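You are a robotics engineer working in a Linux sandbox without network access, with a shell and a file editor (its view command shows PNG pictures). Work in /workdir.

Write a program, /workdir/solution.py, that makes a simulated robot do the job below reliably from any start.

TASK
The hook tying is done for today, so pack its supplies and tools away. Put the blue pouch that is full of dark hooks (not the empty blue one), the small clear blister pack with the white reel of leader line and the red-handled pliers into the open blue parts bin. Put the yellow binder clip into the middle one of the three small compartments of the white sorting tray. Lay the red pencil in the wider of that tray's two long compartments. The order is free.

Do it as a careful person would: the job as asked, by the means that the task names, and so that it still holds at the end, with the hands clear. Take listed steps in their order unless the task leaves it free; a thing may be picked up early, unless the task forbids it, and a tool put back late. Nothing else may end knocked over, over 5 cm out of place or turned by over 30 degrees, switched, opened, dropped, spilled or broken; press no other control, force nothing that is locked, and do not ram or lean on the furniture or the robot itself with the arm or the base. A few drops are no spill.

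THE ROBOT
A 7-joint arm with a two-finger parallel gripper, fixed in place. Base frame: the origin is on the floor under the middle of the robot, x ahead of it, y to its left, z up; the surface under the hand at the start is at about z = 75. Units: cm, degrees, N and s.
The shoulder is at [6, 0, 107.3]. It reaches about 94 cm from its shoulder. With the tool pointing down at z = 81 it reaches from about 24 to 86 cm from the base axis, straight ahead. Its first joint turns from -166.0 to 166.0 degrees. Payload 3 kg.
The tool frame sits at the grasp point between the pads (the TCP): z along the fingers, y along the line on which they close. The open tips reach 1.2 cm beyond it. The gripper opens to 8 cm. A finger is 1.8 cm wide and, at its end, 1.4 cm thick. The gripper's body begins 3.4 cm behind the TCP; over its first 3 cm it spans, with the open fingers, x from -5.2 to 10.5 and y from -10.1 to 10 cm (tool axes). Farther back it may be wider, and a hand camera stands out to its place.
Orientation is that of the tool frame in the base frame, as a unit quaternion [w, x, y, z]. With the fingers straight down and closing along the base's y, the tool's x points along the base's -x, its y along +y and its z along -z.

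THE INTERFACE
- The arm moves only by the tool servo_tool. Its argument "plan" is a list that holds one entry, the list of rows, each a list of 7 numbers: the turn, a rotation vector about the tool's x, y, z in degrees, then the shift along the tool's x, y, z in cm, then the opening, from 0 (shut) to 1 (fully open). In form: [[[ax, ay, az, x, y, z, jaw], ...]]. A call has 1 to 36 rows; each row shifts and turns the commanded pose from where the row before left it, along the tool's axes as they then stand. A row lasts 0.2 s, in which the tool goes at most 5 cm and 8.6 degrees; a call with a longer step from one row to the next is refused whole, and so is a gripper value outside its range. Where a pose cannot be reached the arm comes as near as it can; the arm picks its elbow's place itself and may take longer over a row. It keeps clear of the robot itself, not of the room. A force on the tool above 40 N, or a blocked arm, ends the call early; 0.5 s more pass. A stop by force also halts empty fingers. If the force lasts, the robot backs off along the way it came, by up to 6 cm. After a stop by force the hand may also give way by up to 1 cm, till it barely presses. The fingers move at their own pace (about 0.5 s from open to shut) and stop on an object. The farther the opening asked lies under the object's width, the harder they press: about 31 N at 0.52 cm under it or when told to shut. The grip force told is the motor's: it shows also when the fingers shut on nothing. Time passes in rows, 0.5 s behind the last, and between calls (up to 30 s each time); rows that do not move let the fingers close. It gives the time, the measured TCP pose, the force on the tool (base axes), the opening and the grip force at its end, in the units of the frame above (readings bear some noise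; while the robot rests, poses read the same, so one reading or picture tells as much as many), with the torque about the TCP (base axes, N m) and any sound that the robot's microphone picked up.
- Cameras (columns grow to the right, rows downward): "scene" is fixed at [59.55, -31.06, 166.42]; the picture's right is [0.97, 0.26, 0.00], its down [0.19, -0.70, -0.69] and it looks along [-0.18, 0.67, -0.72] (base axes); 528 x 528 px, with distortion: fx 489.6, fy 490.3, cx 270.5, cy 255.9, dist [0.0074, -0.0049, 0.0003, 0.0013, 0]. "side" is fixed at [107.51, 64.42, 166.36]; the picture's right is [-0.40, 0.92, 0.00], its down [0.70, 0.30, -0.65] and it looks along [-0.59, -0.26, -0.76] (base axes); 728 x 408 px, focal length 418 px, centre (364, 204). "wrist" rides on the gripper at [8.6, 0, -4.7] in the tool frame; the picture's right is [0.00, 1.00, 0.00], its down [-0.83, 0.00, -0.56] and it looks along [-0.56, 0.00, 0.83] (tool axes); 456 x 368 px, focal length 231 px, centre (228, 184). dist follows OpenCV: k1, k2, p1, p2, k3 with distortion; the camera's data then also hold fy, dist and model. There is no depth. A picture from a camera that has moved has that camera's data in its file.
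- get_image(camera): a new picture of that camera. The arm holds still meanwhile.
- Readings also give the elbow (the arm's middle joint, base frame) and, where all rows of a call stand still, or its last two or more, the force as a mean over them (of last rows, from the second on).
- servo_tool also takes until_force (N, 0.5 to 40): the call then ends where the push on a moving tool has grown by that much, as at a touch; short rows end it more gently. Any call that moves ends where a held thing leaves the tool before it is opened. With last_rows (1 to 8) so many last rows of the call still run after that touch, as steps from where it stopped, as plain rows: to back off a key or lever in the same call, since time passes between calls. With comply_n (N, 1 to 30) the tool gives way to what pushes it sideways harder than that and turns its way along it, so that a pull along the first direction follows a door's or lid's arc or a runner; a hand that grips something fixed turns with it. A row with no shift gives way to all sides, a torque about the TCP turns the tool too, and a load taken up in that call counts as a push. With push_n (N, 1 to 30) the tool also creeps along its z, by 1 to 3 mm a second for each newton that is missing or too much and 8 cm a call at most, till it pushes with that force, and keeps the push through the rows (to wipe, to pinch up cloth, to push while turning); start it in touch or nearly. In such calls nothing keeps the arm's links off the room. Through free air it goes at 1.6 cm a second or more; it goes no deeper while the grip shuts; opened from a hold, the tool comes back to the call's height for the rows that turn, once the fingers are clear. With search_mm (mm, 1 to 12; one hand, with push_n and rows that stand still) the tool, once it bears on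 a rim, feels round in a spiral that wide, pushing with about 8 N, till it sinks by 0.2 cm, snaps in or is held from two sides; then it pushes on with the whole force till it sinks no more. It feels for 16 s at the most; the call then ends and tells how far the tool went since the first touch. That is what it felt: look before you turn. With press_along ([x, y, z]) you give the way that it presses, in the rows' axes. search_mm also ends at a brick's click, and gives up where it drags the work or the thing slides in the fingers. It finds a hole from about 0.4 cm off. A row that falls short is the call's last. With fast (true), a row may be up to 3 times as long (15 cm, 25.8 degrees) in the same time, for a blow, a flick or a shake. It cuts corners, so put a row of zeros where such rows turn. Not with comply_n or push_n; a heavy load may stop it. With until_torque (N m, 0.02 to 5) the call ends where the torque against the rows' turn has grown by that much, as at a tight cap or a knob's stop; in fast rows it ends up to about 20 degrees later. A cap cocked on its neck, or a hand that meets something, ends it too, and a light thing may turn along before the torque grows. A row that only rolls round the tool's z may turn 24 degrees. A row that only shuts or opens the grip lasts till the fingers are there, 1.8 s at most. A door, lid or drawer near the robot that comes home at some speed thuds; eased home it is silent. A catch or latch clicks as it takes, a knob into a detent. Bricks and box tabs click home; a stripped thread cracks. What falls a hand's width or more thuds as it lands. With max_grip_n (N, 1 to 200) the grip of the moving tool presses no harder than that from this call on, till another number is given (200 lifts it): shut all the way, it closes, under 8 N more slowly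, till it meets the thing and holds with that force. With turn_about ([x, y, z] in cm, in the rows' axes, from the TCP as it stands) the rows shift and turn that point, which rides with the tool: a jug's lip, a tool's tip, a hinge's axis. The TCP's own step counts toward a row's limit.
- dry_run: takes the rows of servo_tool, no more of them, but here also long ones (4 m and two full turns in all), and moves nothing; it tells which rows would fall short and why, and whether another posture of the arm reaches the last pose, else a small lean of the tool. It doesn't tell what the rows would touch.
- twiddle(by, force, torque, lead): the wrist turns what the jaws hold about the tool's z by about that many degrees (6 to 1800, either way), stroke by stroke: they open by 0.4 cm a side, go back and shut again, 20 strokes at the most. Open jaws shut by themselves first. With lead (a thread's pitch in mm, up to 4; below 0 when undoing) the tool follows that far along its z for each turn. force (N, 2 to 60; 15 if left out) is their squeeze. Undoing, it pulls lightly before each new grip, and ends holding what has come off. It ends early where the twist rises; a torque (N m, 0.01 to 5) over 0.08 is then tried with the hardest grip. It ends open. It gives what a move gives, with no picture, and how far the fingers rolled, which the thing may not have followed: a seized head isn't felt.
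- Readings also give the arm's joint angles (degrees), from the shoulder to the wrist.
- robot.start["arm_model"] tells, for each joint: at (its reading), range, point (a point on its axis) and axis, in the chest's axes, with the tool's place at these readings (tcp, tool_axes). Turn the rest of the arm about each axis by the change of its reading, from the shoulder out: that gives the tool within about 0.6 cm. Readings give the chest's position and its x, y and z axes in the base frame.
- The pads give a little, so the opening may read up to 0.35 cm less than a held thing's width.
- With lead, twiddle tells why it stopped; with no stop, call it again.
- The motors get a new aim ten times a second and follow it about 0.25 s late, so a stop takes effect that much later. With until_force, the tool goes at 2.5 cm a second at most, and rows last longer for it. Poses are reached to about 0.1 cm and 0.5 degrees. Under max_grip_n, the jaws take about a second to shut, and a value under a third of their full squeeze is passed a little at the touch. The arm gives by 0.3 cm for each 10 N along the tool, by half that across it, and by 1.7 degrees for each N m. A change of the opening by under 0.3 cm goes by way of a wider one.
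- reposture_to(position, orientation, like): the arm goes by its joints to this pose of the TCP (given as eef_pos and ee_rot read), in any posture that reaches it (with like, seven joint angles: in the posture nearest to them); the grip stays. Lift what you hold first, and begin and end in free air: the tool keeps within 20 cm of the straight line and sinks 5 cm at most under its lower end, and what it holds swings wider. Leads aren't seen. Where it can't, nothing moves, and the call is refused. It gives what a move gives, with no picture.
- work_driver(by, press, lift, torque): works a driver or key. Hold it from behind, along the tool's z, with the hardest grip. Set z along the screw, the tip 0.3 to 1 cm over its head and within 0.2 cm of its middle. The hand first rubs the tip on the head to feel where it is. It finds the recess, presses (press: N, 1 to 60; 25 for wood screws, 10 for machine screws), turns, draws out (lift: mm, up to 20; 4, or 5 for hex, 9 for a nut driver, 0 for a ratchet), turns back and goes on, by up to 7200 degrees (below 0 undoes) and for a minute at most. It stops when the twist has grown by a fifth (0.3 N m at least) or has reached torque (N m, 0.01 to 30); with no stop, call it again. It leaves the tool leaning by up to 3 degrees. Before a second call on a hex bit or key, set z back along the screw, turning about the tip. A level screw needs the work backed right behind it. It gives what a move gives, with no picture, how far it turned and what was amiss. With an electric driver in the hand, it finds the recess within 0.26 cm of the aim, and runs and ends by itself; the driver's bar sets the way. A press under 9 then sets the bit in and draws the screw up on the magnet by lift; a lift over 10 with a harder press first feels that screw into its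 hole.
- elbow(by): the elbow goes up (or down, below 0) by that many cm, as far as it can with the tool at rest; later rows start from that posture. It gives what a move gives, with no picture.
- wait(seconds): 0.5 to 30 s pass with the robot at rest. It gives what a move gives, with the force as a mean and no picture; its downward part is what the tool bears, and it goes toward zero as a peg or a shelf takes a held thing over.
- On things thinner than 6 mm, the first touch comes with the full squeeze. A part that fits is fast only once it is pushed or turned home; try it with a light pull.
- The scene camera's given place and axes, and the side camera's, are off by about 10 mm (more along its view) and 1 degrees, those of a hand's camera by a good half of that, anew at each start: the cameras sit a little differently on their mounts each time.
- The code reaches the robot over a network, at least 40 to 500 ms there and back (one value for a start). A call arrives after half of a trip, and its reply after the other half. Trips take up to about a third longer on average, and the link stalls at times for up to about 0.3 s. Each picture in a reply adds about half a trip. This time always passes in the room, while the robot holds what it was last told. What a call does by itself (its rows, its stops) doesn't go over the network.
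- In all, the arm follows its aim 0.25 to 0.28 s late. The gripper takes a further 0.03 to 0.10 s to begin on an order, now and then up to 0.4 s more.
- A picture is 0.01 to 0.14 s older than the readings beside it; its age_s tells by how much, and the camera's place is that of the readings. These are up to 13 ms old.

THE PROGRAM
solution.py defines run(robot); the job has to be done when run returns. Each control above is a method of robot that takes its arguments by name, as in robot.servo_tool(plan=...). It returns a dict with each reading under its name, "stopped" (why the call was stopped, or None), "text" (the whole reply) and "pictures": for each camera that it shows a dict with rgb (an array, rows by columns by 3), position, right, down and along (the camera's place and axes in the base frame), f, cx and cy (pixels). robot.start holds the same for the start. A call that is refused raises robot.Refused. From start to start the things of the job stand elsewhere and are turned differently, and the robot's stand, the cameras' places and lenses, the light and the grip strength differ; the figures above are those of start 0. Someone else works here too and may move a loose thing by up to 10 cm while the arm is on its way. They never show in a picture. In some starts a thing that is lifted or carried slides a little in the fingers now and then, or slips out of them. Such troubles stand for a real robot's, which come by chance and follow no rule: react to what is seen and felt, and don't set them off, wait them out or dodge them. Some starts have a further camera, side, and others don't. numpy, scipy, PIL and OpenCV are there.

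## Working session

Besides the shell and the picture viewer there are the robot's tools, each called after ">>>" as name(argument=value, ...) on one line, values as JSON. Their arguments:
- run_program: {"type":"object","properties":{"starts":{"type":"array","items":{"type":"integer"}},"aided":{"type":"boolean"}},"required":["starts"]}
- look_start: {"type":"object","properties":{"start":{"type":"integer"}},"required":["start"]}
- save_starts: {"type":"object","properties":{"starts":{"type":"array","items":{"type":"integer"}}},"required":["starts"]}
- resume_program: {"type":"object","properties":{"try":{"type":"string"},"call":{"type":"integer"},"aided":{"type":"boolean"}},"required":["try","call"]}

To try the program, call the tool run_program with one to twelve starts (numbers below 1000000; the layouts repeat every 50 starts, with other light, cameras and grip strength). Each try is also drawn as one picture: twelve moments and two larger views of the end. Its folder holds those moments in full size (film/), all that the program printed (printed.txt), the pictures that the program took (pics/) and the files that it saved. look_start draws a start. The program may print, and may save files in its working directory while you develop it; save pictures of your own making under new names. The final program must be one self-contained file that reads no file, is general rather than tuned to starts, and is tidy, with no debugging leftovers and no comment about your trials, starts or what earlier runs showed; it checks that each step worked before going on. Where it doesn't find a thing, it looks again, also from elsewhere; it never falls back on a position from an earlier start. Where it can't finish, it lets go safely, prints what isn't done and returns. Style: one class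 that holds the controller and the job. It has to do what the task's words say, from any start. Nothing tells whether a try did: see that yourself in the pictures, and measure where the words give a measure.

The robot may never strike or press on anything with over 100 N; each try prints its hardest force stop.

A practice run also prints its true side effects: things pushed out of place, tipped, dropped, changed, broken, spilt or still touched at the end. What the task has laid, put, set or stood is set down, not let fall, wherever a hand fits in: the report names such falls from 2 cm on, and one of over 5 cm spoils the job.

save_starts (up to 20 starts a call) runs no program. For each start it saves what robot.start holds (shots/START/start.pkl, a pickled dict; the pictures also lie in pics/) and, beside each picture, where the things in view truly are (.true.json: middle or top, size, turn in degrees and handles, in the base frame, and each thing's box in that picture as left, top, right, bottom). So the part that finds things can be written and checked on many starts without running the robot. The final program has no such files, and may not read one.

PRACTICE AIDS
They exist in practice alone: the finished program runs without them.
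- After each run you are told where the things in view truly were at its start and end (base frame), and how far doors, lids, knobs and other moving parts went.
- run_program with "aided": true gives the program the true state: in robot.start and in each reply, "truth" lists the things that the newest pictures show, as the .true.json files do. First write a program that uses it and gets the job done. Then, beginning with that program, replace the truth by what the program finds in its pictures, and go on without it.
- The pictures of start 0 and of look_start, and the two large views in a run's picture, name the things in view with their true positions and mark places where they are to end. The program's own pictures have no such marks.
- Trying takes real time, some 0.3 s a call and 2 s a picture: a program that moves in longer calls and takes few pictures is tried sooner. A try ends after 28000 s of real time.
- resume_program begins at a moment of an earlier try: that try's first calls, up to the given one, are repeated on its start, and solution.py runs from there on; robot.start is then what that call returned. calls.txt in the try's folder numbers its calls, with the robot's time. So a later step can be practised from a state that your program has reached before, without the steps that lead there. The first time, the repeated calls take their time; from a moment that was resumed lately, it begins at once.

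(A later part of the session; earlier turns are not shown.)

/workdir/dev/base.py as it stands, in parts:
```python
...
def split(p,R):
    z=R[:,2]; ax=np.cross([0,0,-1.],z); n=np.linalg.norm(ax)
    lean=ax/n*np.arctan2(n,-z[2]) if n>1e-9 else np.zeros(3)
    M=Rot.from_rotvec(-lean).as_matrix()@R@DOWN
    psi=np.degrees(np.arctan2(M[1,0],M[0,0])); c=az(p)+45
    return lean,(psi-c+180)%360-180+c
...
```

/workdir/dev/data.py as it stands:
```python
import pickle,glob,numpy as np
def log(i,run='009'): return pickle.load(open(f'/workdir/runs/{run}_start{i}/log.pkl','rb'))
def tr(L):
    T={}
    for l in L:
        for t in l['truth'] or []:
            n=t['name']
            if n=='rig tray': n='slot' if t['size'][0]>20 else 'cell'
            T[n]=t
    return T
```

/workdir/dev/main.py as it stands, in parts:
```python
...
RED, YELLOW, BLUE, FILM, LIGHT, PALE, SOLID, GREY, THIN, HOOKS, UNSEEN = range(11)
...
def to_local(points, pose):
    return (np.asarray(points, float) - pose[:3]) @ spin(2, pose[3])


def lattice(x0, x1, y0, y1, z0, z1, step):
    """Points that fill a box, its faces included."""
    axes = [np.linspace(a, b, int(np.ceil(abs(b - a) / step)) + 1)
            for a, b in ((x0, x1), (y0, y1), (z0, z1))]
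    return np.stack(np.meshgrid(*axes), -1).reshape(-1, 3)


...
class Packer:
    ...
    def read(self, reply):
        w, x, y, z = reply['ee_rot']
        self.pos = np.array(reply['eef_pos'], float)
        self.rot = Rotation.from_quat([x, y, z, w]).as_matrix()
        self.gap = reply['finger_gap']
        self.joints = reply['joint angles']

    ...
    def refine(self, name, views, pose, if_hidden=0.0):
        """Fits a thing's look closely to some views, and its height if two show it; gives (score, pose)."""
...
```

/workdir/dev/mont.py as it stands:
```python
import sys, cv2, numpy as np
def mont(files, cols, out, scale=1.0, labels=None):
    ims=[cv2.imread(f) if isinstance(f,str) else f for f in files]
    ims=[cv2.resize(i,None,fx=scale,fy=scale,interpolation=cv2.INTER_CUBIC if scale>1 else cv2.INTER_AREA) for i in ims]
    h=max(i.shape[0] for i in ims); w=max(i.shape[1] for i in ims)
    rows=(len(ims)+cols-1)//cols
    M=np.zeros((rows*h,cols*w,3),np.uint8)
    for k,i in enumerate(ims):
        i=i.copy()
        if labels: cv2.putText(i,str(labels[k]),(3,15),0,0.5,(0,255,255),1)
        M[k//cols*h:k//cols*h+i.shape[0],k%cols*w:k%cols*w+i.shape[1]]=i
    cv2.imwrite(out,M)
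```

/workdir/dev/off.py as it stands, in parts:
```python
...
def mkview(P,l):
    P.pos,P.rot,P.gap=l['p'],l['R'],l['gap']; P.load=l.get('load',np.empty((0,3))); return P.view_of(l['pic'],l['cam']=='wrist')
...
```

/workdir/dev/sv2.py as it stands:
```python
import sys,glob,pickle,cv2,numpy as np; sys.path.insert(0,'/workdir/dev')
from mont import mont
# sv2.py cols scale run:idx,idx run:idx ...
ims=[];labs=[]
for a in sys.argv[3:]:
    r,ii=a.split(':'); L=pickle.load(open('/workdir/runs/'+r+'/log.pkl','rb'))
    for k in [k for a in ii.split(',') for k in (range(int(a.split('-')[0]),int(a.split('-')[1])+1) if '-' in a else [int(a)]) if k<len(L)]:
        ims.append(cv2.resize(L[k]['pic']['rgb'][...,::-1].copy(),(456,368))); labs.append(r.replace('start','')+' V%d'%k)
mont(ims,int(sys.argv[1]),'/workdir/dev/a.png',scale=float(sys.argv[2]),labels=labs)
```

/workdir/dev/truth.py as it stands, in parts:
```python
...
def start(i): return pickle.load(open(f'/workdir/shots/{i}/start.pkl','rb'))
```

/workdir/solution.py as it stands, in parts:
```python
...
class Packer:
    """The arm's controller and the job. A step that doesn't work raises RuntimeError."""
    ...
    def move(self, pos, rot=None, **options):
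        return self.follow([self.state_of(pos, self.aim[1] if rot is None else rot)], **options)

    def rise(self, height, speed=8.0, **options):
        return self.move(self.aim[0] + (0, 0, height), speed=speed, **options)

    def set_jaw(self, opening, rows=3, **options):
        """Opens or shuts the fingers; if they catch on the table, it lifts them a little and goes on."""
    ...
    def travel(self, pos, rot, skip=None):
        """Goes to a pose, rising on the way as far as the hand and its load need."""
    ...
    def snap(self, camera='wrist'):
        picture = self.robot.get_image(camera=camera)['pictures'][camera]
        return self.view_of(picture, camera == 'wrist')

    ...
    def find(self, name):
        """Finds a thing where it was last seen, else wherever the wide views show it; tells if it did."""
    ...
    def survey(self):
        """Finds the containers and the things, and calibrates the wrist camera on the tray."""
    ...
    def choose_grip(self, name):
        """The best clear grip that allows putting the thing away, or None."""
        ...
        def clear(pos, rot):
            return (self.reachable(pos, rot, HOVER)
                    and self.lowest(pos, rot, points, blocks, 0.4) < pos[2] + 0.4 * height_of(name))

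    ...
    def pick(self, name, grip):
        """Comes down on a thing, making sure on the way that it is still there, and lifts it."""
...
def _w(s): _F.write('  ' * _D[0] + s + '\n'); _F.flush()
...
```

View /workdir/dev/a.png

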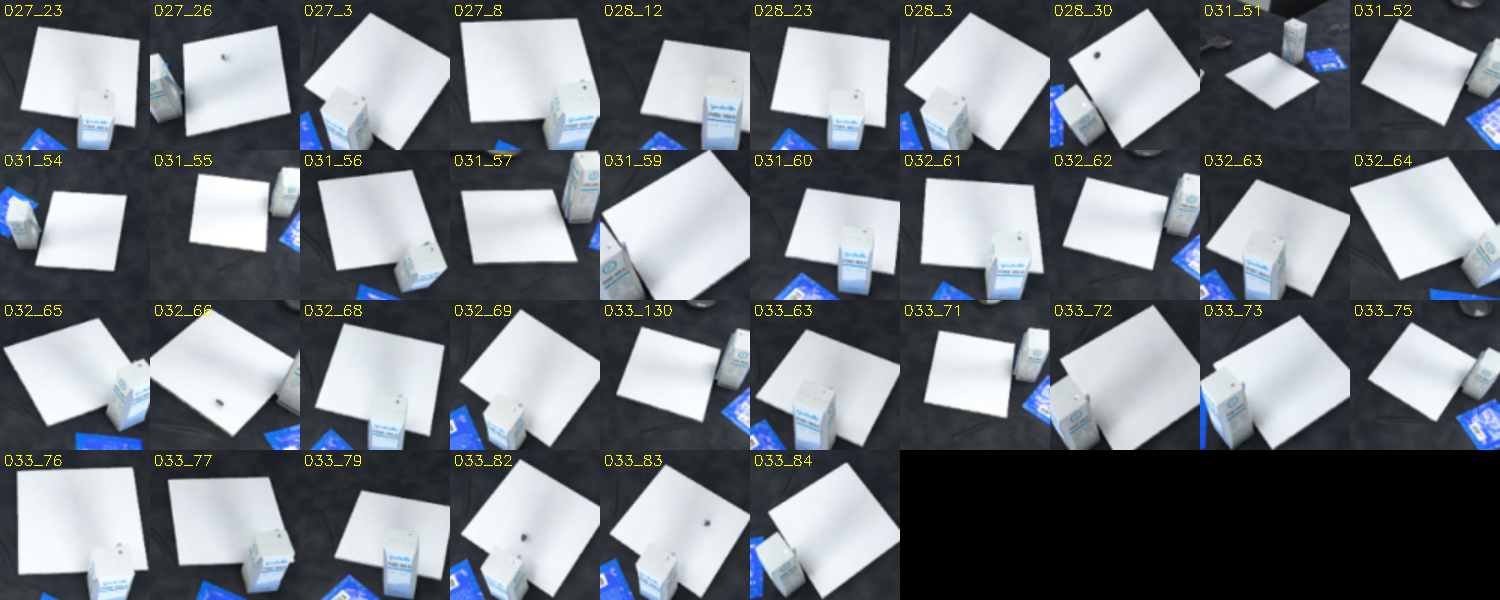

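```bash
cd /workdir && cat > dev/pg.py <<'E'
import glob,re,sys,numpy as np,pickle
bad={'027_start26','028_start30','032_start66','033_start82','033_start83'}
for d in sum([sorted(glob.glob('/workdir/runs/'+a)) for a in sys.argv[1:]],[]):
    T=open(d+'/trace.txt').read()
    for m in re.finditer(r"> pick\(pouch,(.*)\)\n((?:  .*\n)*)",T):
        g=eval(m.group(1)); rows=re.findall(r'p\[[^,]*,[^,]*, ([\d.]+)\] g([\d.]+) F\[[^,]*,[^,]*, ([-\d.]+)\].*\] *(stopped)?',m.group(2))[2:]
        yaw=re.findall(r'match\(pouch.* ([-\d.]+) *\]\)\n',T[:m.start()])[-1]
        print('*' if d.split('/')[-1] in bad else ' ',d.split('/')[-1][:3],d.split('start')[-1],'p%d r%d'%(g['pitch'],g['roll']),' '.join('%s/%s/%s%s'%(z[1:],gp if float(gp)<7.9 else '',f,'T' if s else '') for z,gp,f,s in rows))
E
python3 dev/pg.py "027*" "028*" "031*" "032*" "033*"; python3 dev/sv2.py 4 0.8 033_start82:32-35 033_start83:32-35
```

```text
  027 23 p0 r0 7.23//0.1 7.15//1.2T 7.12//3.3 7.12/2.26/3.8 8.86/1.98/0.1 4.86/1.95/-0.1
  027 23 p16 r0 7.14//0.5 7.08//1.7T 6.88//0.7 6.89/2.10/3.6 8.78/1.50/-0.8 4.79/1.58/-0.2
* 027 26 p8 r0 9.58//-0.5 7.22//0.8T 7.17//3.1 7.18/2.16/4.3 8.95/0.83/0.0 4.94/0.84/0.2
* 027 26 p16 r0 7.3//0.2 7.02//0.2T 7.0//2.9 7.1/1.60/6.9 8.83/1.43/0.0 4.71/1.39/0.0
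  027 3 p0 r0 7.15//1.5T 7.13//3.6 7.12/2.49/6.1 8.85/1.81/0.4 4.98/1.80/0.0
  027 3 p0 r0 7.35//-0.3 6.76//1.1T 6.69//3.9 6.61/2.15/2.4 8.47/1.85/0.8 4.54/1.67/0.1
  027 8 p0 r0 7.13//-0.4 7.05//0.6T 7.01//4.1 7.04/2.43/5.0 8.69/1.81/0.4 4.8/1.78/0.1
  027 8 p0 r0 7.29//0.8T 7.0//2.6 7.09/1.61/5.4 8.82/1.16/-0.2 4.9/1.11/-0.3
  028 12 p0 r0 7.16//0.2T 7.12//3.2 7.14/2.16/4.1 8.88/1.18/1.1 4.85/1.13/-0.5
  028 12 p0 r0 7.05//0.3 6.97//0.4T 6.93//2.6 6.95/1.67/3.3 8.76/1.53/-0.1 4.84/1.53/-1.0
  028 23 p0 r0 7.15//1.2T 7.08//4.3 7.13/2.37/4.6 8.81/2.06/0.6 4.76/1.51/-0.2
  028 23 p0 r0 7.27//0.4 6.94//0.6T 6.87//6.8 6.98/2.02/1.8 8.72/1.95/-1.2 4.77/1.59/-0.4
  028 3 p0 r0 7.15//1.5T 7.1//5.2 7.09/1.99/4.5 8.78/1.97/-0.3 4.85/1.95/0.0
  028 3 p8 r0 
  028 3 p8 r0 7.08//0.8 6.56//0.9T 6.47//5.3 6.51/2.25/6.7 8.37/1.80/-0.3 4.31/1.79/-0.4
* 028 30 p0 r0 7.14//1.7T 7.1//3.7 7.13/2.21/6.0 8.82/2.14/0.6 5.02/2.13/-0.2
* 028 30 p0 r0 7.01//0.9T 6.96//4.4 6.96/2.02/2.6 8.79/1.66/-0.5 4.68/1.66/-0.8
  031 51 p0 r0 7.13//1.4T 7.12//3.3 7.12/1.47/4.6 8.82/1.33/0.3 4.82/1.33/-0.7
  031 52 p0 r0 7.15//0.1T 7.08//5.1 7.09/1.89/2.6 8.86/1.69/-0.6 4.84/1.69/-0.5
  031 54 p0 r0 7.22//0.0 7.15//0.7T 7.12//3.0 7.08/2.24/4.4 8.9/2.21/-0.1 4.87/1.88/-0.3
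  031 55 p0 r0 7.12//0.1 7.07//1.1T 7.07//3.0 7.07/2.33/4.8 8.78/1.97/-1.0 4.79/1.61/-1.2
  031 56 p0 r0 7.18//1.1T 7.13//4.6 7.14/2.21/5.0 8.88/2.04/0.4 4.84/2.04/-0.4
  031 57 p0 r0 7.13//-0.4T 7.05//4.3 7.09/1.80/4.2 8.87/1.55/-1.0 4.88/1.40/-0.2
  031 59 p0 r0 7.25//-0.4 7.15//0.6T 7.1//4.1 7.13/2.53/3.9 8.83/2.40/-1.2 4.92/1.60/-0.7
  031 60 p0 r0 7.18//1.1T 7.1//4.8 7.14/2.30/4.9 8.87/1.42/-0.2 4.86/1.39/-0.8
  032 61 p0 r0 7.12//2.2T 7.08//4.8 7.1/2.05/5.6 8.84/1.75/-1.0 4.86/1.74/-0.5
  032 62 p0 r0 7.15//0.7T 7.1//4.3 7.1/2.16/5.4 8.79/1.52/0.5 4.86/1.46/-1.0
  032 63 p0 r0 7.3//0.2 7.09//0.4T 7.04//3.4 7.1/2.05/3.9 8.79/1.72/0.1 4.76/1.65/-0.9
  032 64 p16 r0 7.38//0.1 7.33//1.0T 7.26//3.6 7.3/2.63/4.3 8.99/1.98/-0.5 5.0/1.70/-1.5
  032 65 p0 r0 7.17//-0.1 7.08//-0.4T 7.07//3.7 7.08/2.11/4.7 8.78/2.04/-0.5 4.69/2.03/-0.4
* 032 66 p0 r0 7.47//0.1T 7.11//3.8 7.1/2.69/5.9 8.89/2.36/-0.1 4.93/2.32/-0.9
  032 68 p0 r0 7.35//0.3 7.13//1.2T 7.08//4.6 7.11/2.11/6.6 8.81/2.06/-0.9 4.88/1.93/-0.1
  032 69 p0 r0 7.2//-0.2 7.18//0.4T 7.1//4.0 7.12/2.12/3.3 8.86/1.83/-0.6 4.92/1.59/-0.3
  033 130 p0 r0 7.13//1.2T 7.1//3.1 7.16/2.76/5.3 8.9/1.68/-0.3 4.91/1.68/-0.5
  033 63 p0 r0 7.13//0.3T 7.09//4.1 7.16/2.37/4.5 8.81/1.15/0.2 4.89/1.14/0.0
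  033 71 p0 r0 7.15//0.1 7.14//1.9T 7.1//4.1 7.14/2.10/5.5 8.83/1.93/-0.4 4.97/1.03/0.1T
  033 71 p0 r0 7.02//-0.4 7.0//2.5T 6.97//2.2 6.96/2.80/5.8 8.72/2.27/-0.4 4.74/2.00/0.2
  033 72 p8 r0 7.27//0.5 7.19//1.9T 7.14//4.2 7.13/2.26/3.7 8.94/2.21/0.5 4.91/1.76/-1.3
  033 73 p0 r0 7.16//-0.2 7.12//0.4T 7.07//3.8 7.14/2.39/6.8 8.87/1.97/-0.5 4.9/1.71/0.5
  033 75 p0 r0 7.28//1.2 7.14//0.4T 7.09//3.8 7.12/1.67/3.5 8.85/1.39/-0.2 4.9/1.34/0.1
  033 76 p8 r0 7.27//0.6 7.22//1.7T 7.16//4.1 7.21/2.35/4.9 8.9/1.00/0.6 4.9/0.83/-0.5
  033 77 p0 r0 7.15//1.3 7.12//1.8T 7.1//3.7 7.11/2.10/4.8 8.78/1.56/-0.7 4.71/1.28/-0.5
  033 79 p0 r0 7.15//1.7 7.13//1.0T 7.08//3.9 7.06/2.56/4.3 8.86/2.57/0.0 4.77/1.58/-0.8
* 033 82 p8 r0 7.24//0.8 7.19//1.9T 7.16//2.9 7.19/2.39/5.4 8.89/1.53/0.1 4.86/1.25/-0.2
* 033 83 p0 r0 7.14//1.9T 7.11//3.7 7.1/2.31/4.5 8.86/1.65/-1.1 4.87/1.11/-0.1
  033 84 p0 r0 7.15//2.5T 7.12//2.9 7.14/2.45/4.7 8.84/1.12/-0.5 4.92/0.80/0.0
```

View /workdir/dev/a.png

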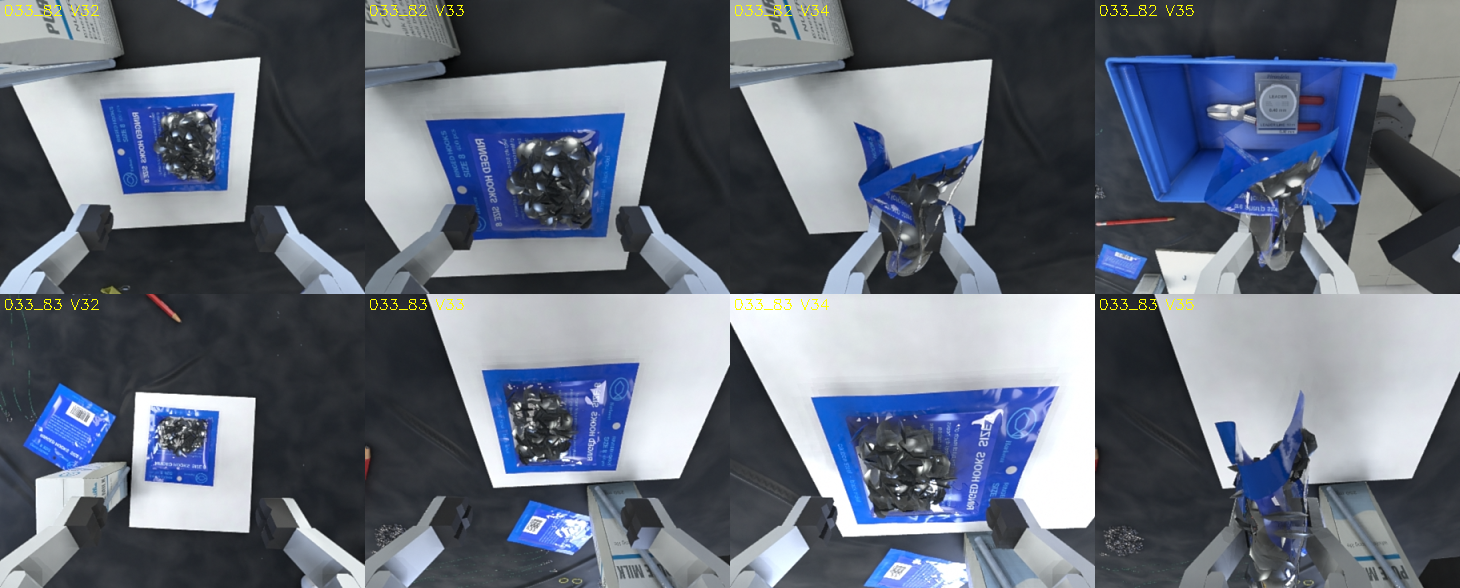

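```bash
cd /workdir && ls dev | tr '\n' ' '; echo; ls runs | sed 's/_start.*//' | uniq -c | awk '{printf "%s:%s ",$2,$1}'; echo; for r in $(ls runs | sed 's/_start.*//' | uniq | head -19); do d=$(ls -d runs/${r}_* | head -1); echo "== $d $(wc -l < $d/solution.py 2>/dev/null) $(grep -ho "max_grip_n[^,)]*\|push_n[^,)]*" $d/solution.py 2>/dev/null| sort -u | tr '\n' ' ' | cut -c1-150)"; done
```

```text
a.png b.png base.py binviews.py build.sh c.png crumb.py data.py droop.py droop2.py e1.py e10.py e11.py e12.py e13.py e14.py e15.py e16.py e17.py e18.py e19.py e2.py e20.py e21.py e22.py e23.py e3.py e30.py e4.py e5.py e6.py e7.py e8.py e9.py ed.py ends.py hard.py main.py main_v1.py main_v2.py main_v3.py main_v4.py main_v5.py main_v6.py main_v7.py mont.py mounts.pkl o1.txt o2.txt off.py old p.out pg.py show.py slips.py sv.py sv2.py t0.py t1.py t10.py t11.py t12.py t13.py t14.py t15.py t16.py t17.py t18.py t19.py t2.py t20.py t21.py t22.py t23.py t24.py t25.py t3.py t4.py t5.py t6.py t7.py t8.py t9.py tb.sh tr.sh trailer.py truth.py v0.py x1.py x10.py x2.py x3.py x4.py x5.py x6.py x8.py x9.py 
003:1 004:1 005:1 006:1 007:1 008:1 009:12 010:1 011:2 012:2 013:10 014:6 015:8 016:3 017:2 018:4 019:2 020:10 021:5 022:10 023:2 024:2 025:6 026:6 027:4 028:4 029:6 030:6 031:8 032:8 033:12 
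== runs/003_start0 69 
== runs/004_start0 77 
== runs/005_start0 90 
== runs/006_start0 88 
== runs/007_start0 87 
== runs/008_start0 85 
== runs/009_start0 81 
== runs/010_start3 934 
== runs/011_start3 926 
== runs/012_start0 947 
== runs/013_start1 978 push_n=PRESS[name] 
== runs/014_start1 1030 max_grip_n=SQUEEZE.get(name push_n=PRESS 
== runs/015_start1 1037 max_grip_n=SQUEEZE.get(name push_n=PRESS 
== runs/016_start1 1135 max_grip_n=SQUEEZE.get(name push_n=PRESS 
== runs/017_start2 1106 max_grip_n=SQUEEZE.get(name push_n=PRESS 
== runs/018_start10 1110 max_grip_n=SQUEEZE.get(name push_n=PRESS 
== runs/019_start2 1126 max_grip_n=SQUEEZE.get(name push_n=PRESS 
== runs/020_start15 1106 max_grip_n=SQUEEZE.get(name push_n=PRESS 
== runs/021_start12 1113 max_grip_n=SQUEEZE.get(name push_n=PRESS 
```

```bash
cd /workdir && cat dev/build.sh && cat > dev/x11.py <<'E'

# ---- experiment: which pouch grip loses fewest pieces
WAYS = {'A': (4.0, 5.0), 'B': (2.0, 2.5), 'C': (0, 5.0), 'D': (0, 2.5)}
def MAIN(P):
    global PRESS, GENTLE
    P.survey()
    home = P.where['pouch'].copy()
    press = Packer.press
    order = list(WAYS)
    shift = int(abs(home[0] * 100)) % 4
    for k in range(CYCLES):
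        way = order[(k + shift) % len(order)]
        PRESS, GENTLE = WAYS[way]
        Packer.press = press if PRESS else (lambda s: s.rise(0.3))
        if not P.find('pouch'): break
        P.tried['pouch'].clear()
        grip = P.choose_grip('pouch')
        if grip is None: break
        try:
            P.pick('pouch', grip)
            pos, rot = P.taken_from
            back = np.array([*home[:2], pos[2]])
            up = back + (0, 0, 25) - 4 * rot[:, 0]
            P.travel(up, rot)
            v = P.snap()
            _w('RESULT %d %s V%d gap %.2f' % (k, way, v.id, P.gap))
            P.travel(back + (0, 0, 9), rot)
            P.move(back + (0, 0, 3.5), speed=6.0)
            P.load, P.covered = np.empty((0, 3)), None
            P.set_jaw(8.0)
            P.rise(9.0)
            P.where['pouch'] = home.copy()
        except RuntimeError as e:
            _w('RESULT %d %s FAIL %s' % (k, way, e))
            P.load, P.covered = np.empty((0, 3)), None
            P.set_jaw(8.0); P.rise(9.0)
CYCLES = 16
E
dev/build.sh dev/x11.py && tail -5 solution.py
```

```text
#!/bin/bash
cd /workdir; cat dev/main.py dev/trailer.py $1 > solution.py; python -m py_compile solution.py
        except RuntimeError as e:
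            _w('RESULT %d %s FAIL %s' % (k, way, e))
            P.load, P.covered = np.empty((0, 3)), None
            P.set_jaw(8.0); P.rise(9.0)
CYCLES = 16
```

>>> run_program(starts=[82,83,72,73,84,63], aided=true)

```text
start 82: the program ran to its end; ended at 440 s after 181 calls; force stops 0; side effects: none; picture: runs/034_start82/film.png
truly, at the start (base frame, cm): hook pouch middle [54.0, 56.8, 76.0]; leader line pack middle [39.2, 45.5, 76.0], turned -141.0 degrees; binder clip middle [25.9, 51.3, 75.4], turned -34.0 degrees; rig tray top [2.8, 62.9, 75.4], turned -44.0 degrees; pliers middle [56.1, 30.6, 75.8], turned 14.0 degrees; pencil middle [72.0, 48.6, 75.4], turned -133.0 degrees; rig tray top [7.0, 67.1, 75.4], turned -44.0 degrees; clip jaw middle [25.1, 51.9, 75.9], turned to -0.0 degrees (shut 0.0, open 24.0)
truly, at the end (base frame, cm): hook pouch middle [53.3, 55.7, 77.9]; leader line pack middle [39.2, 45.5, 76.0], turned -141.0 degrees; binder clip middle [25.9, 51.3, 75.4], turned -34.0 degrees; rig tray top [2.8, 62.9, 75.4], turned -44.0 degrees; pliers middle [56.1, 30.6, 75.8], turned 14.0 degrees; pencil middle [72.0, 48.6, 75.4], turned -133.0 degrees; rig tray top [7.0, 67.1, 75.4], turned -44.0 degrees; milk carton middle [58.9, 67.5, 81.2], turned 40.0 degrees; foam board middle [51.2, 57.9, 75.3], turned -54.0 degrees; empty pouch middle [68.8, 66.2, 75.2]; magnifying glass middle [33.2, 75.7, 75.9], turned 35.0 degrees; clip jaw middle [25.1, 51.9, 75.9], turned to -0.0 degrees (shut 0.0, open 24.0); hook rig middle [86.2, 56.0, 75.0]; hook rig middle [86.8, 58.1, 75.0]; hook rig middle [90.6, 59.5, 75.0]; hook rig middle [91.4, 60.3, 75.0]
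truly, parts that move: clip jaw turns from 0 (shut) to 24 (open) degrees: -0 at the start, -0 to -0 on the way, -0 at the end

start 83: the program ran to its end; ended at 435 s after 198 calls; force stops 0; side effects: none; picture: runs/034_start83/film.png
truly, at the start (base frame, cm): hook pouch middle [54.0, 56.8, 76.0]; blue bin top [79.8, 14.0, 75.4], turned -152.0 degrees; leader line pack middle [42.8, 43.9, 76.0], turned 20.0 degrees; binder clip middle [23.9, 42.9, 75.4], turned -109.0 degrees; rig tray top [16.3, 54.6, 75.4], turned 48.0 degrees; pliers middle [34.8, 30.0, 75.8], turned -19.0 degrees; pencil middle [74.7, 41.6, 75.4], turned 176.0 degrees; rig tray top [11.8, 58.6, 75.4], turned 48.0 degrees
truly, at the end (base frame, cm): hook pouch middle [53.8, 55.0, 78.0]; blue bin top [79.8, 14.0, 75.4], turned -152.0 degrees; leader line pack middle [42.8, 43.9, 76.0], turned 20.0 degrees; rig tray top [16.3, 54.6, 75.4], turned 48.0 degrees; pliers middle [34.8, 30.0, 75.8], turned -19.0 degrees; pencil middle [74.7, 41.6, 75.4], turned 176.0 degrees; rig tray top [11.8, 58.6, 75.4], turned 48.0 degrees; parts bin middle [79.8, 14.0, 81.2], turned -152.0 degrees; kitchen scale middle [122.3, -13.4, 75.9], turned -45.0 degrees
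truly, parts that move: clip jaw turns from 0 (shut) to 24 (open) degrees: -0 at the start, -0 to -0 on the way, -0 at the end

start 72: the program ran to its end; ended at 294 s after 148 calls; force stops 0; side effects: none; picture: runs/034_start72/film.png
truly, at the start (base frame, cm): hook pouch middle [54.0, 56.8, 76.0]; leader line pack middle [29.1, 45.3, 76.0], turned 23.0 degrees; binder clip middle [39.9, 42.7, 75.4], turned -30.0 degrees; rig tray top [8.0, 58.9, 75.4], turned -96.0 degrees; pliers middle [47.1, 24.1, 75.8], turned 62.0 degrees; pencil middle [68.3, 46.1, 75.5], turned 13.0 degrees; rig tray top [13.9, 58.3, 75.4], turned -96.0 degrees; clip jaw middle [39.0, 43.2, 75.9], turned to -0.0 degrees (shut 0.0, open 24.0); parts bin middle [69.8, 14.0, 81.2], turned 31.0 degrees
truly, at the end (base frame, cm): hook pouch middle [54.4, 54.8, 78.0]; leader line pack middle [29.1, 45.3, 76.0], turned 23.0 degrees; binder clip middle [39.9, 42.7, 75.4], turned -30.0 degrees; rig tray top [8.0, 58.9, 75.4], turned -96.0 degrees; pliers middle [47.1, 24.1, 75.8], turned 62.0 degrees; pencil middle [68.3, 46.1, 75.5], turned 13.0 degrees; rig tray top [13.9, 58.3, 75.4], turned -96.0 degrees; milk carton middle [58.9, 67.5, 81.2], turned 40.0 degrees; foam board middle [51.0, 58.2, 75.3], turned -54.0 degrees; clip jaw middle [39.0, 43.2, 75.9], turned to -0.0 degrees (shut 0.0, open 24.0); empty pouch middle [68.8, 66.2, 75.2]; hook rig middle [86.2, 56.0, 75.0]; magnifying glass middle [33.2, 75.7, 75.9], turned 35.0 degrees; hook rig middle [86.8, 58.1, 75.0]; parts bin middle [69.8, 14.0, 81.2], turned 31.0 degrees
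truly, parts that move: clip jaw turns from 0 (shut) to 24 (open) degrees: -0 at the start, -0 to -0 on the way, -0 at the end

start 73: the program ran to its end; ended at 654 s after 308 calls; force stops 0; side effects: none; picture: runs/034_start73/film.png
truly, at the start (base frame, cm): hook pouch middle [78.3, 6.9, 76.0]; blue bin top [56.5, -33.6, 75.4], turned -35.0 degrees; leader line pack middle [42.2, 25.6, 76.0], turned 106.0 degrees; binder clip middle [42.7, -4.8, 75.4], turned -23.0 degrees; rig tray top [46.1, 47.8, 75.4], turned -107.0 degrees; pliers middle [54.7, -2.4, 75.8], turned -92.0 degrees; pencil middle [85.2, -14.4, 75.4], turned -86.0 degrees; rig tray top [51.7, 46.1, 75.4], turned -107.0 degrees; clip jaw middle [41.7, -4.4, 75.9], turned to -0.0 degrees (shut 0.0, open 24.0)
truly, at the end (base frame, cm): hook pouch middle [78.8, 6.1, 77.4]; blue bin top [56.5, -33.6, 75.4], turned -35.0 degrees; leader line pack middle [42.2, 25.6, 76.0], turned 106.0 degrees; binder clip middle [42.7, -4.8, 75.4], turned -23.0 degrees; rig tray top [46.1, 47.8, 75.4], turned -107.0 degrees; pliers middle [54.7, -2.4, 75.8], turned -92.0 degrees; pencil middle [85.2, -14.4, 75.4], turned -86.0 degrees; rig tray top [51.7, 46.1, 75.4], turned -107.0 degrees; milk carton middle [89.4, 11.1, 81.2], turned -5.0 degrees; foam board middle [77.3, 10.1, 75.3], turned -99.0 degrees; empty pouch middle [95.5, 3.2, 75.2]; magnifying glass middle [77.0, 35.0, 75.9], turned -10.0 degrees; hook rig middle [100.5, -16.4, 75.0]; hook rig middle [102.5, -15.3, 75.0]; clip jaw middle [41.7, -4.4, 75.9], turned to -0.0 degrees (shut 0.0, open 24.0); hook rig middle [106.1, -17.1, 75.0]
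truly, parts that move: clip jaw turns from 0 (shut) to 24 (open) degrees: -0 at the start, -0 to -0 on the way, -0 at the end

start 84: the program ran to its end; ended at 434 s after 195 calls; force stops 0; side effects: none; picture: runs/034_start84/film.png
truly, at the start (base frame, cm): hook pouch middle [46.9, 56.8, 76.0]; blue bin top [68.0, 9.4, 75.4], turned -177.0 degrees; leader line pack middle [36.4, 40.8, 76.0], turned -115.0 degrees; binder clip middle [25.4, 34.5, 75.4], turned 178.0 degrees; rig tray top [5.8, 59.7, 75.4], turned 66.0 degrees; pliers middle [31.8, 24.9, 75.8], turned 52.0 degrees; pencil middle [59.0, 38.8, 75.4], turned -66.0 degrees; rig tray top [0.4, 62.1, 75.4], turned 66.0 degrees; clip jaw middle [26.4, 34.5, 75.9], turned to -0.0 degrees (shut 0.0, open 24.0)
truly, at the end (base frame, cm): hook pouch middle [48.4, 54.7, 77.7]; blue bin top [68.0, 9.4, 75.4], turned -177.0 degrees; leader line pack middle [36.4, 40.8, 76.0], turned -115.0 degrees; binder clip middle [25.4, 34.5, 75.4], turned 178.0 degrees; rig tray top [5.8, 59.7, 75.4], turned 66.0 degrees; pliers middle [31.8, 24.9, 75.8], turned 52.0 degrees; pencil middle [59.0, 38.8, 75.4], turned -66.0 degrees; rig tray top [0.4, 62.1, 75.4], turned 66.0 degrees; milk carton middle [51.8, 67.5, 81.2], turned 40.0 degrees; foam board middle [44.1, 57.8, 75.3], turned -54.0 degrees; empty pouch middle [61.7, 66.2, 75.2]; magnifying glass middle [26.1, 75.7, 75.9], turned 35.0 degrees; clip jaw middle [26.4, 34.5, 75.9], turned to -0.0 degrees (shut 0.0, open 24.0); hook rig middle [79.1, 56.0, 75.0]; hook rig middle [79.7, 58.1, 75.0]; rubber band middle [75.5, 76.9, 75.1]
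truly, parts that move: clip jaw turns from 0 (shut) to 24 (open) degrees: -0 at the start, -0 to -0 on the way, -0 at the end

start 63: the program ran to its end; ended at 285 s after 130 calls; force stops 0; side effects: none; picture: runs/034_start63/film.png
truly, at the start (base frame, cm): hook pouch middle [57.5, 53.2, 76.0]; blue bin top [75.9, 9.6, 75.4], turned -68.0 degrees; leader line pack middle [29.6, 44.7, 76.0], turned -147.0 degrees; binder clip middle [44.8, 46.1, 75.4], turned 159.0 degrees; rig tray top [11.1, 61.3, 75.4], turned -147.0 degrees; pliers middle [33.0, 27.4, 75.8], turned -30.0 degrees; pencil middle [77.4, 46.4, 75.4], turned 79.0 degrees; rig tray top [14.3, 56.3, 75.4], turned -147.0 degrees; sorting tray middle [13.2, 58.1, 76.7], turned -147.0 degrees; clip jaw middle [45.7, 45.7, 75.9], turned to -0.0 degrees (shut 0.0, open 24.0)
truly, at the end (base frame, cm): hook pouch middle [58.8, 51.2, 77.2]; blue bin top [75.9, 9.6, 75.4], turned -68.0 degrees; leader line pack middle [29.6, 44.7, 76.0], turned -147.0 degrees; binder clip middle [44.8, 46.1, 75.4], turned 159.0 degrees; rig tray top [11.1, 61.3, 75.4], turned -147.0 degrees; pliers middle [33.0, 27.4, 75.8], turned -30.0 degrees; pencil middle [77.4, 46.4, 75.4], turned 79.0 degrees; rig tray top [14.3, 56.3, 75.4], turned -147.0 degrees; milk carton middle [62.4, 64.0, 81.2], turned 40.0 degrees; foam board middle [54.7, 54.3, 75.3], turned -54.0 degrees; clip jaw middle [45.7, 45.7, 75.9], turned to -0.0 degrees (shut 0.0, open 24.0); empty pouch middle [72.4, 62.7, 75.2]; magnifying glass middle [36.8, 72.1, 75.9], turned 35.0 degrees; hook rig middle [89.7, 52.4, 75.0]; hook rig middle [90.3, 54.6, 75.0]; hook rig middle [94.2, 55.9, 75.0]
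truly, parts that move: clip jaw turns from 0 (shut) to 24 (open) degrees: -0 at the start, -0 to -0 on the way, -0 at the end
```

```bash
cd /workdir && for d in runs/034*; do echo "== $d"; grep -h "RESULT" $d/trace.txt | sed 's/ *RESULT //' | cut -c1-70 | tr '\n' ';'; echo; tail -8 $d/trace.txt | cut -c1-130 | grep -v "#"; done
```

```text
== runs/034_start63
0 D V21 gap 0.72;1 A V26 gap 1.72;2 B V31 gap 2.19;
  match(pouch,V49,[58.45 51.54 75.    0.  ],14) = (0.46,[58.62 51.37 75.    1.17])
  match(pouch,V50,[58.45 51.54 75.    0.  ],14) = (0.46,[58.48 51.32 75.   -0.  ])
  match(pouch,V51,[58.45 51.54 75.    0.  ],14) = (0.46,[58.5  51.55 75.   -1.38])
find = False
mount [-0.42 -0.21  0.28  0.46 -0.04 -0.02] cpu 39
== runs/034_start72
0 A V21 gap 0.88;1 B V26 gap 1.37;2 C FAIL the pouch did not stay in place;3 D FAIL the pouch did not stay in place;4 A V37 gap 1.14;
  match(pouch,V55,[56.29 53.69 75.    0.  ],14) = (0.45,[55.06 54.61 75.    4.71])
  match(pouch,V56,[56.29 53.69 75.    0.  ],14) = (0.46,[54.25 54.32 75.    1.32])
  match(pouch,V57,[56.29 53.69 75.    0.  ],14) = (0.43,[55.12 54.74 75.    4.11])
find = False
mount [-0.3  -0.08 -0.78  0.53 -0.53  0.67] cpu 44
== runs/034_start73
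0 C V21 gap 0.73;1 D V26 gap 1.88;2 A V31 gap 1.55;3 B V36 gap 2.18;4 C V41 gap 1.59;5 D V46 gap 1.79;6 A V51 gap 1.50;7 B V56 gap 2.61;8 C V61 gap 1.54;9 D V66 gap 1.04;10 A V73 gap 1.85;11 B V79 gap 1.71;
  match(pouch,V97,[79.26  6.76 75.    0.  ],14) = (0.54,[79.14  6.62 75.    4.93])
  match(pouch,V98,[79.26  6.76 75.    0.  ],14) = (0.54,[78.66  6.28 75.    1.68])
  match(pouch,V99,[79.26  6.76 75.    0.  ],14) = (0.55,[79.16  6.71 75.    0.47])
find = False
mount [-0.23  0.15 -0.34 -0.77  0.43 -0.48] cpu 69
== runs/034_start82
0 B V21 gap 2.05;1 C V26 gap 1.95;2 D V31 gap 2.22;3 A V36 gap 0.97;4 B FAIL the pouch did not stay in place;5 C FAIL the pouch did not stay in place;6 D FAIL the pouch did not stay in place;7 A FAIL the pouch did not stay in place;8 B FAIL the pouch did not stay in place;9 C FAIL the pouch did not stay in place;10 D FAIL the pouch did not stay in place;11 A FAIL the pouch did not stay in place;12 B FAIL the pouch did not stay in place;13 C FAIL the pouch did not stay in place;14 D FAIL the pouch did not stay in place;15 A FAIL the pouch did not stay in place;
choose_grip = {'x': 0, 'heading': 30, 'twist': 0, 'pitch': 0, 'roll': 0, 'opening': 8.0, 'blocked': False}
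> pick(pouch,{'x': 0, 'heading': 30, 'twist': 0, 'pitch': 0, 'roll': 0, 'opening': 8.0, 'blocked': False})
! pick RuntimeError('the pouch did not stay in place')
RESULT 15 A FAIL the pouch did not stay in place
mount [-0.12 -0.08 -0.61  0.8  -0.38  0.7 ] cpu 60
== runs/034_start83
0 C V21 gap 0.49;1 D V26 gap 1.80;2 A V31 gap 1.48;3 B V36 gap 1.63;4 C V41 gap 1.74;5 D V48 gap 2.54;
  match(pouch,V68,[54.48 52.02 75.    0.  ],14) = (0.37,[54.05 55.72 75.    2.41])
  match(pouch,V69,[ 86.48 -13.58  75.     0.  ],14) = (0.00,[ 73.28 -17.58  75.     0.  ])
  match(pouch,V70,[ 86.48 -13.58  75.     0.  ],14) = (0.00,[79.28 -1.58 75.    0.  ])
find = False
mount [ 0.    0.39  0.15 -0.19 -0.15  0.67] cpu 51
== runs/034_start84
0 B FAIL stopped in row 5: the held thing left the tool; the commanded;1 C V24 gap 0.27;2 D V29 gap 0.86;3 A V34 gap 1.46;4 B FAIL the pouch did not stay in place;5 C V42 gap 1.47;6 D FAIL the pouch did not stay in place;7 A FAIL the pouch did not stay in place;8 B FAIL the pouch did not stay in place;9 C FAIL the pouch did not stay in place;10 D FAIL the pouch did not stay in place;11 A FAIL the pouch did not stay in place;12 B FAIL the pouch did not stay in place;13 C FAIL the pouch did not stay in place;14 D FAIL the pouch did not stay in place;15 A FAIL the pouch did not stay in place;
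choose_grip = {'x': 0, 'heading': 30, 'twist': 0, 'pitch': 0, 'roll': 0, 'opening': 8.0, 'blocked': False}
> pick(pouch,{'x': 0, 'heading': 30, 'twist': 0, 'pitch': 0, 'roll': 0, 'opening': 8.0, 'blocked': False})
! pick RuntimeError('the pouch did not stay in place')
RESULT 15 A FAIL the pouch did not stay in place
mount [-0.79  0.02  0.57  0.44 -0.06  0.44] cpu 63
```

```bash
cd /workdir && cat > dev/res.py <<'E'
import sys,glob,pickle,cv2,re,numpy as np; sys.path.insert(0,'/workdir/dev')
from mont import mont
ims=[];labs=[]
for d in sorted(glob.glob('/workdir/runs/'+sys.argv[1])):
    L=pickle.load(open(d+'/log.pkl','rb'))
    for k,w,v in re.findall(r'RESULT (\d+) (\w+) V(\d+)',open(d+'/trace.txt').read()):
        ims.append(L[int(v)]['pic']['rgb'][10:200,120:340,::-1].copy()); labs.append('%s %s%s'%(d.split('start')[1],k,w))
mont(ims,8,'/workdir/dev/a.png',scale=0.85,labels=labs)
E
python3 dev/res.py "034*"; cp dev/a.png dev/b.png; python3 dev/sv2.py 4 0.7 034_start63:49 034_start72:28,29,55 034_start73:97 034_start82:38,39 034_start83:50,51 034_start84:36,37,44
```

```text
(no output)
```

View /workdir/dev/b.png

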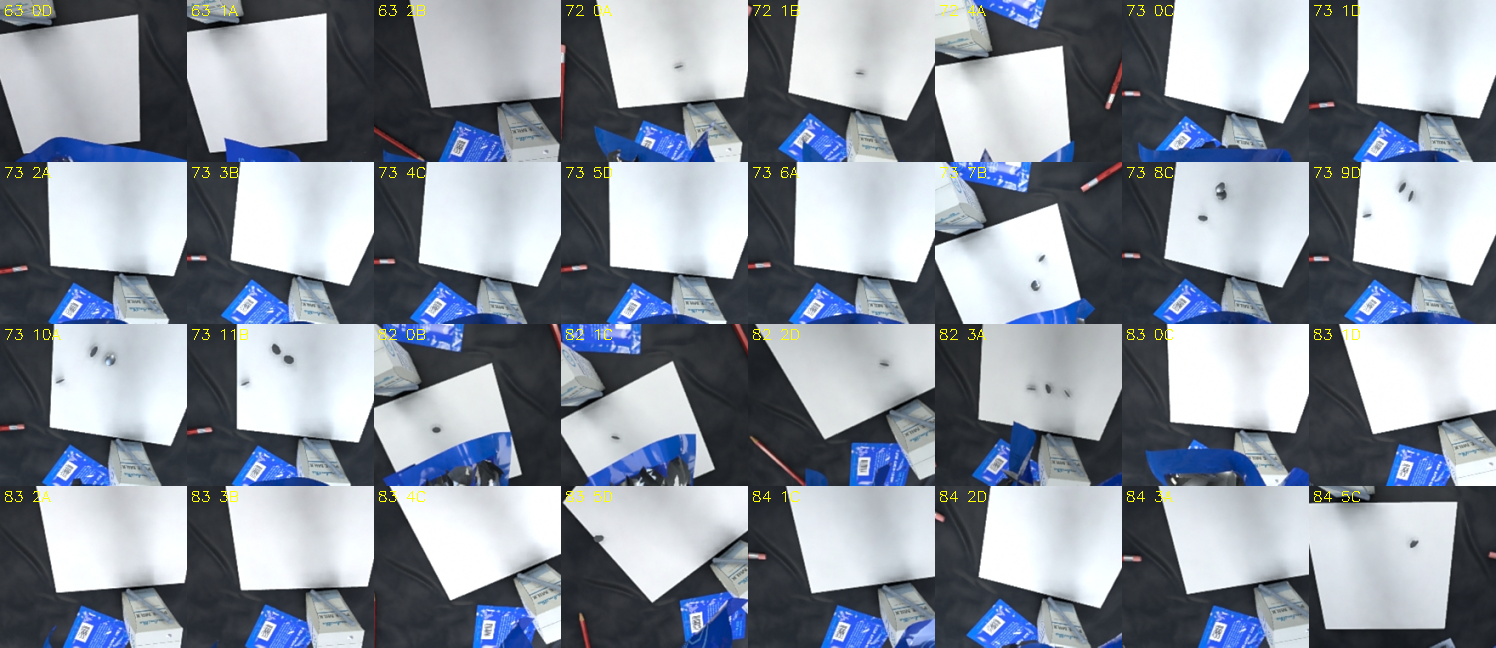

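View /workdir/dev/a.png

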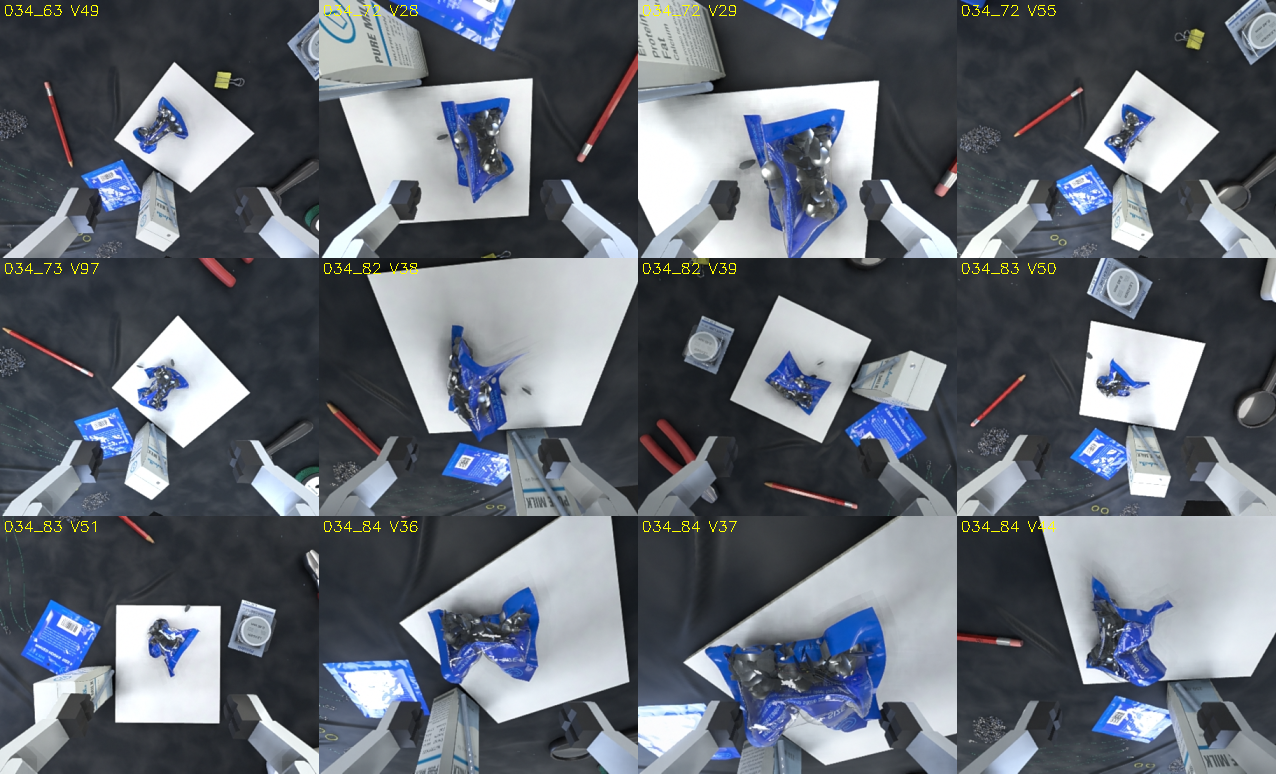

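```bash
cd /workdir/dev && cat > x12.py <<'E'
from off import *
import glob,re,sys
# collect views of a handled pouch lying on the table, and empty places
cases=[]
for d in sorted(glob.glob('/workdir/runs/034*')+glob.glob('/workdir/runs/02[78]*')+glob.glob('/workdir/runs/033_start71')+glob.glob('/workdir/runs/026_start81')):
    L=pickle.load(open(d+'/log.pkl','rb')); handled=False; seen=set()
    for k,l in enumerate(L):
        if len(l['load'])==0 and not handled: continue
        if len(l['load']):
            if abs(np.ptp(l['load'][:,1])-7)<0.01: handled=True
            continue
        if l['cam']!='wrist' or not l['truth']: continue
        t=[x for x in l['truth'] if x['name']=='hook pouch']
        if not t: continue
        c=np.array(t[0]['centre']); b=l['where']['bin']
        if (np.abs(to_local(c,b)[:2])<(7.5,11.8)).all(): continue
        pic=l['pic']; v=c-np.array(pic['position']); dist=np.linalg.norm(v); off=np.degrees(np.arccos(v@np.array(pic['along'])/dist))
        key=(tuple(c.round(0)),round(dist/4))
        if off>25 or dist>34 or key in seen: continue
        seen.add(key); cases.append((d.split('/')[-1],k,c,t[0]['top_z'],dist,l))
pickle.dump(cases,open('crumpled.pkl','wb')); print(len(cases))
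E
export OMP_NUM_THREADS=1 OPENBLAS_NUM_THREADS=1; python3 x12.py; cat > x13.py <<'E'
from off import *
cases=pickle.load(open('crumpled.pkl','rb'))
views=[]
for r,k,c,top,dist,l in cases:
    P=Packer(); P.where=dict(l['where']); P.mount=l['mount']; views.append((P,mkview(P,l)))
grid=lattice(-10,10,-10,10,0,0,0.3); rr=np.hypot(grid[:,0],grid[:,1])
def band(c,w,a,b,z): return c,w,grid[(rr>a)&(rr<=b)]+(0,0,z)
looks={'now':[band(FILM,1.35,-1,4.6,1),band(FILM,-1.2,5.5,8.5,1),band(HOOKS,.35,-1,3.5,1.4)]}
for z in (2.0,3.0):
  for r in (3.6,4.2):
    looks['z%g r%g'%(z,r)]=[band(FILM,1.4,-1,r,z),band(FILM,-1.0,6.0,8.5,z),band(HOOKS,.8,-1,3.0,z)]
for n,look in looks.items():
    out={'far':[],'near':[]}
    for (P,v),(r,k,c,top,dist,l) in zip(views,cases):
        P.look_of=lambda name:look
        s,p=P.refine('pouch',[v],np.r_[c[:2],75,0],if_hidden=np.nan)
        out['far' if dist>24 else 'near'].append((s,np.hypot(*(p-np.r_[c,0])[:2])))
    for kk,a in out.items():
        a=np.array(a); a=a[~np.isnan(a[:,0])]
        print(n,kk,len(a),'score',np.percentile(a[:,0],[0,5,25,50]),'err',np.percentile(a[:,1],[50,90,100]))
E
python3 x13.py
```

```text
121
now far 52 score [0.38 0.46 0.61 0.68] err [0.4  0.68 1.12]
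now near 69 score [0.14 0.38 0.51 0.57] err [0.77 1.84 3.65]
z2 r3.6 far 52 score [0.67 0.74 0.88 0.97] err [1.   1.33 1.62]
z2 r3.6 near 67 score [0.45 0.62 0.73 0.83] err [0.97 1.73 2.78]
z2 r4.2 far 52 score [0.68 0.77 0.89 1.01] err [0.63 0.9  1.01]
z2 r4.2 near 67 score [0.5  0.66 0.74 0.84] err [0.73 1.54 2.07]
z3 r3.6 far 52 score [0.67 0.75 0.89 0.97] err [0.88 1.24 1.45]
z3 r3.6 near 66 score [0.49 0.58 0.7  0.79] err [0.65 1.83 4.24]
z3 r4.2 far 52 score [0.65 0.75 0.87 1.04] err [0.52 0.88 1.22]
z3 r4.2 near 66 score [0.5  0.56 0.71 0.83] err [0.67 1.4  2.49]/workdir/dev/x12.py:17: RuntimeWarning: invalid value encountered in arccos
  pic=l['pic']; v=c-np.array(pic['position']); dist=np.linalg.norm(v); off=np.degrees(np.arccos(v@np.array(pic['along'])/dist))
```

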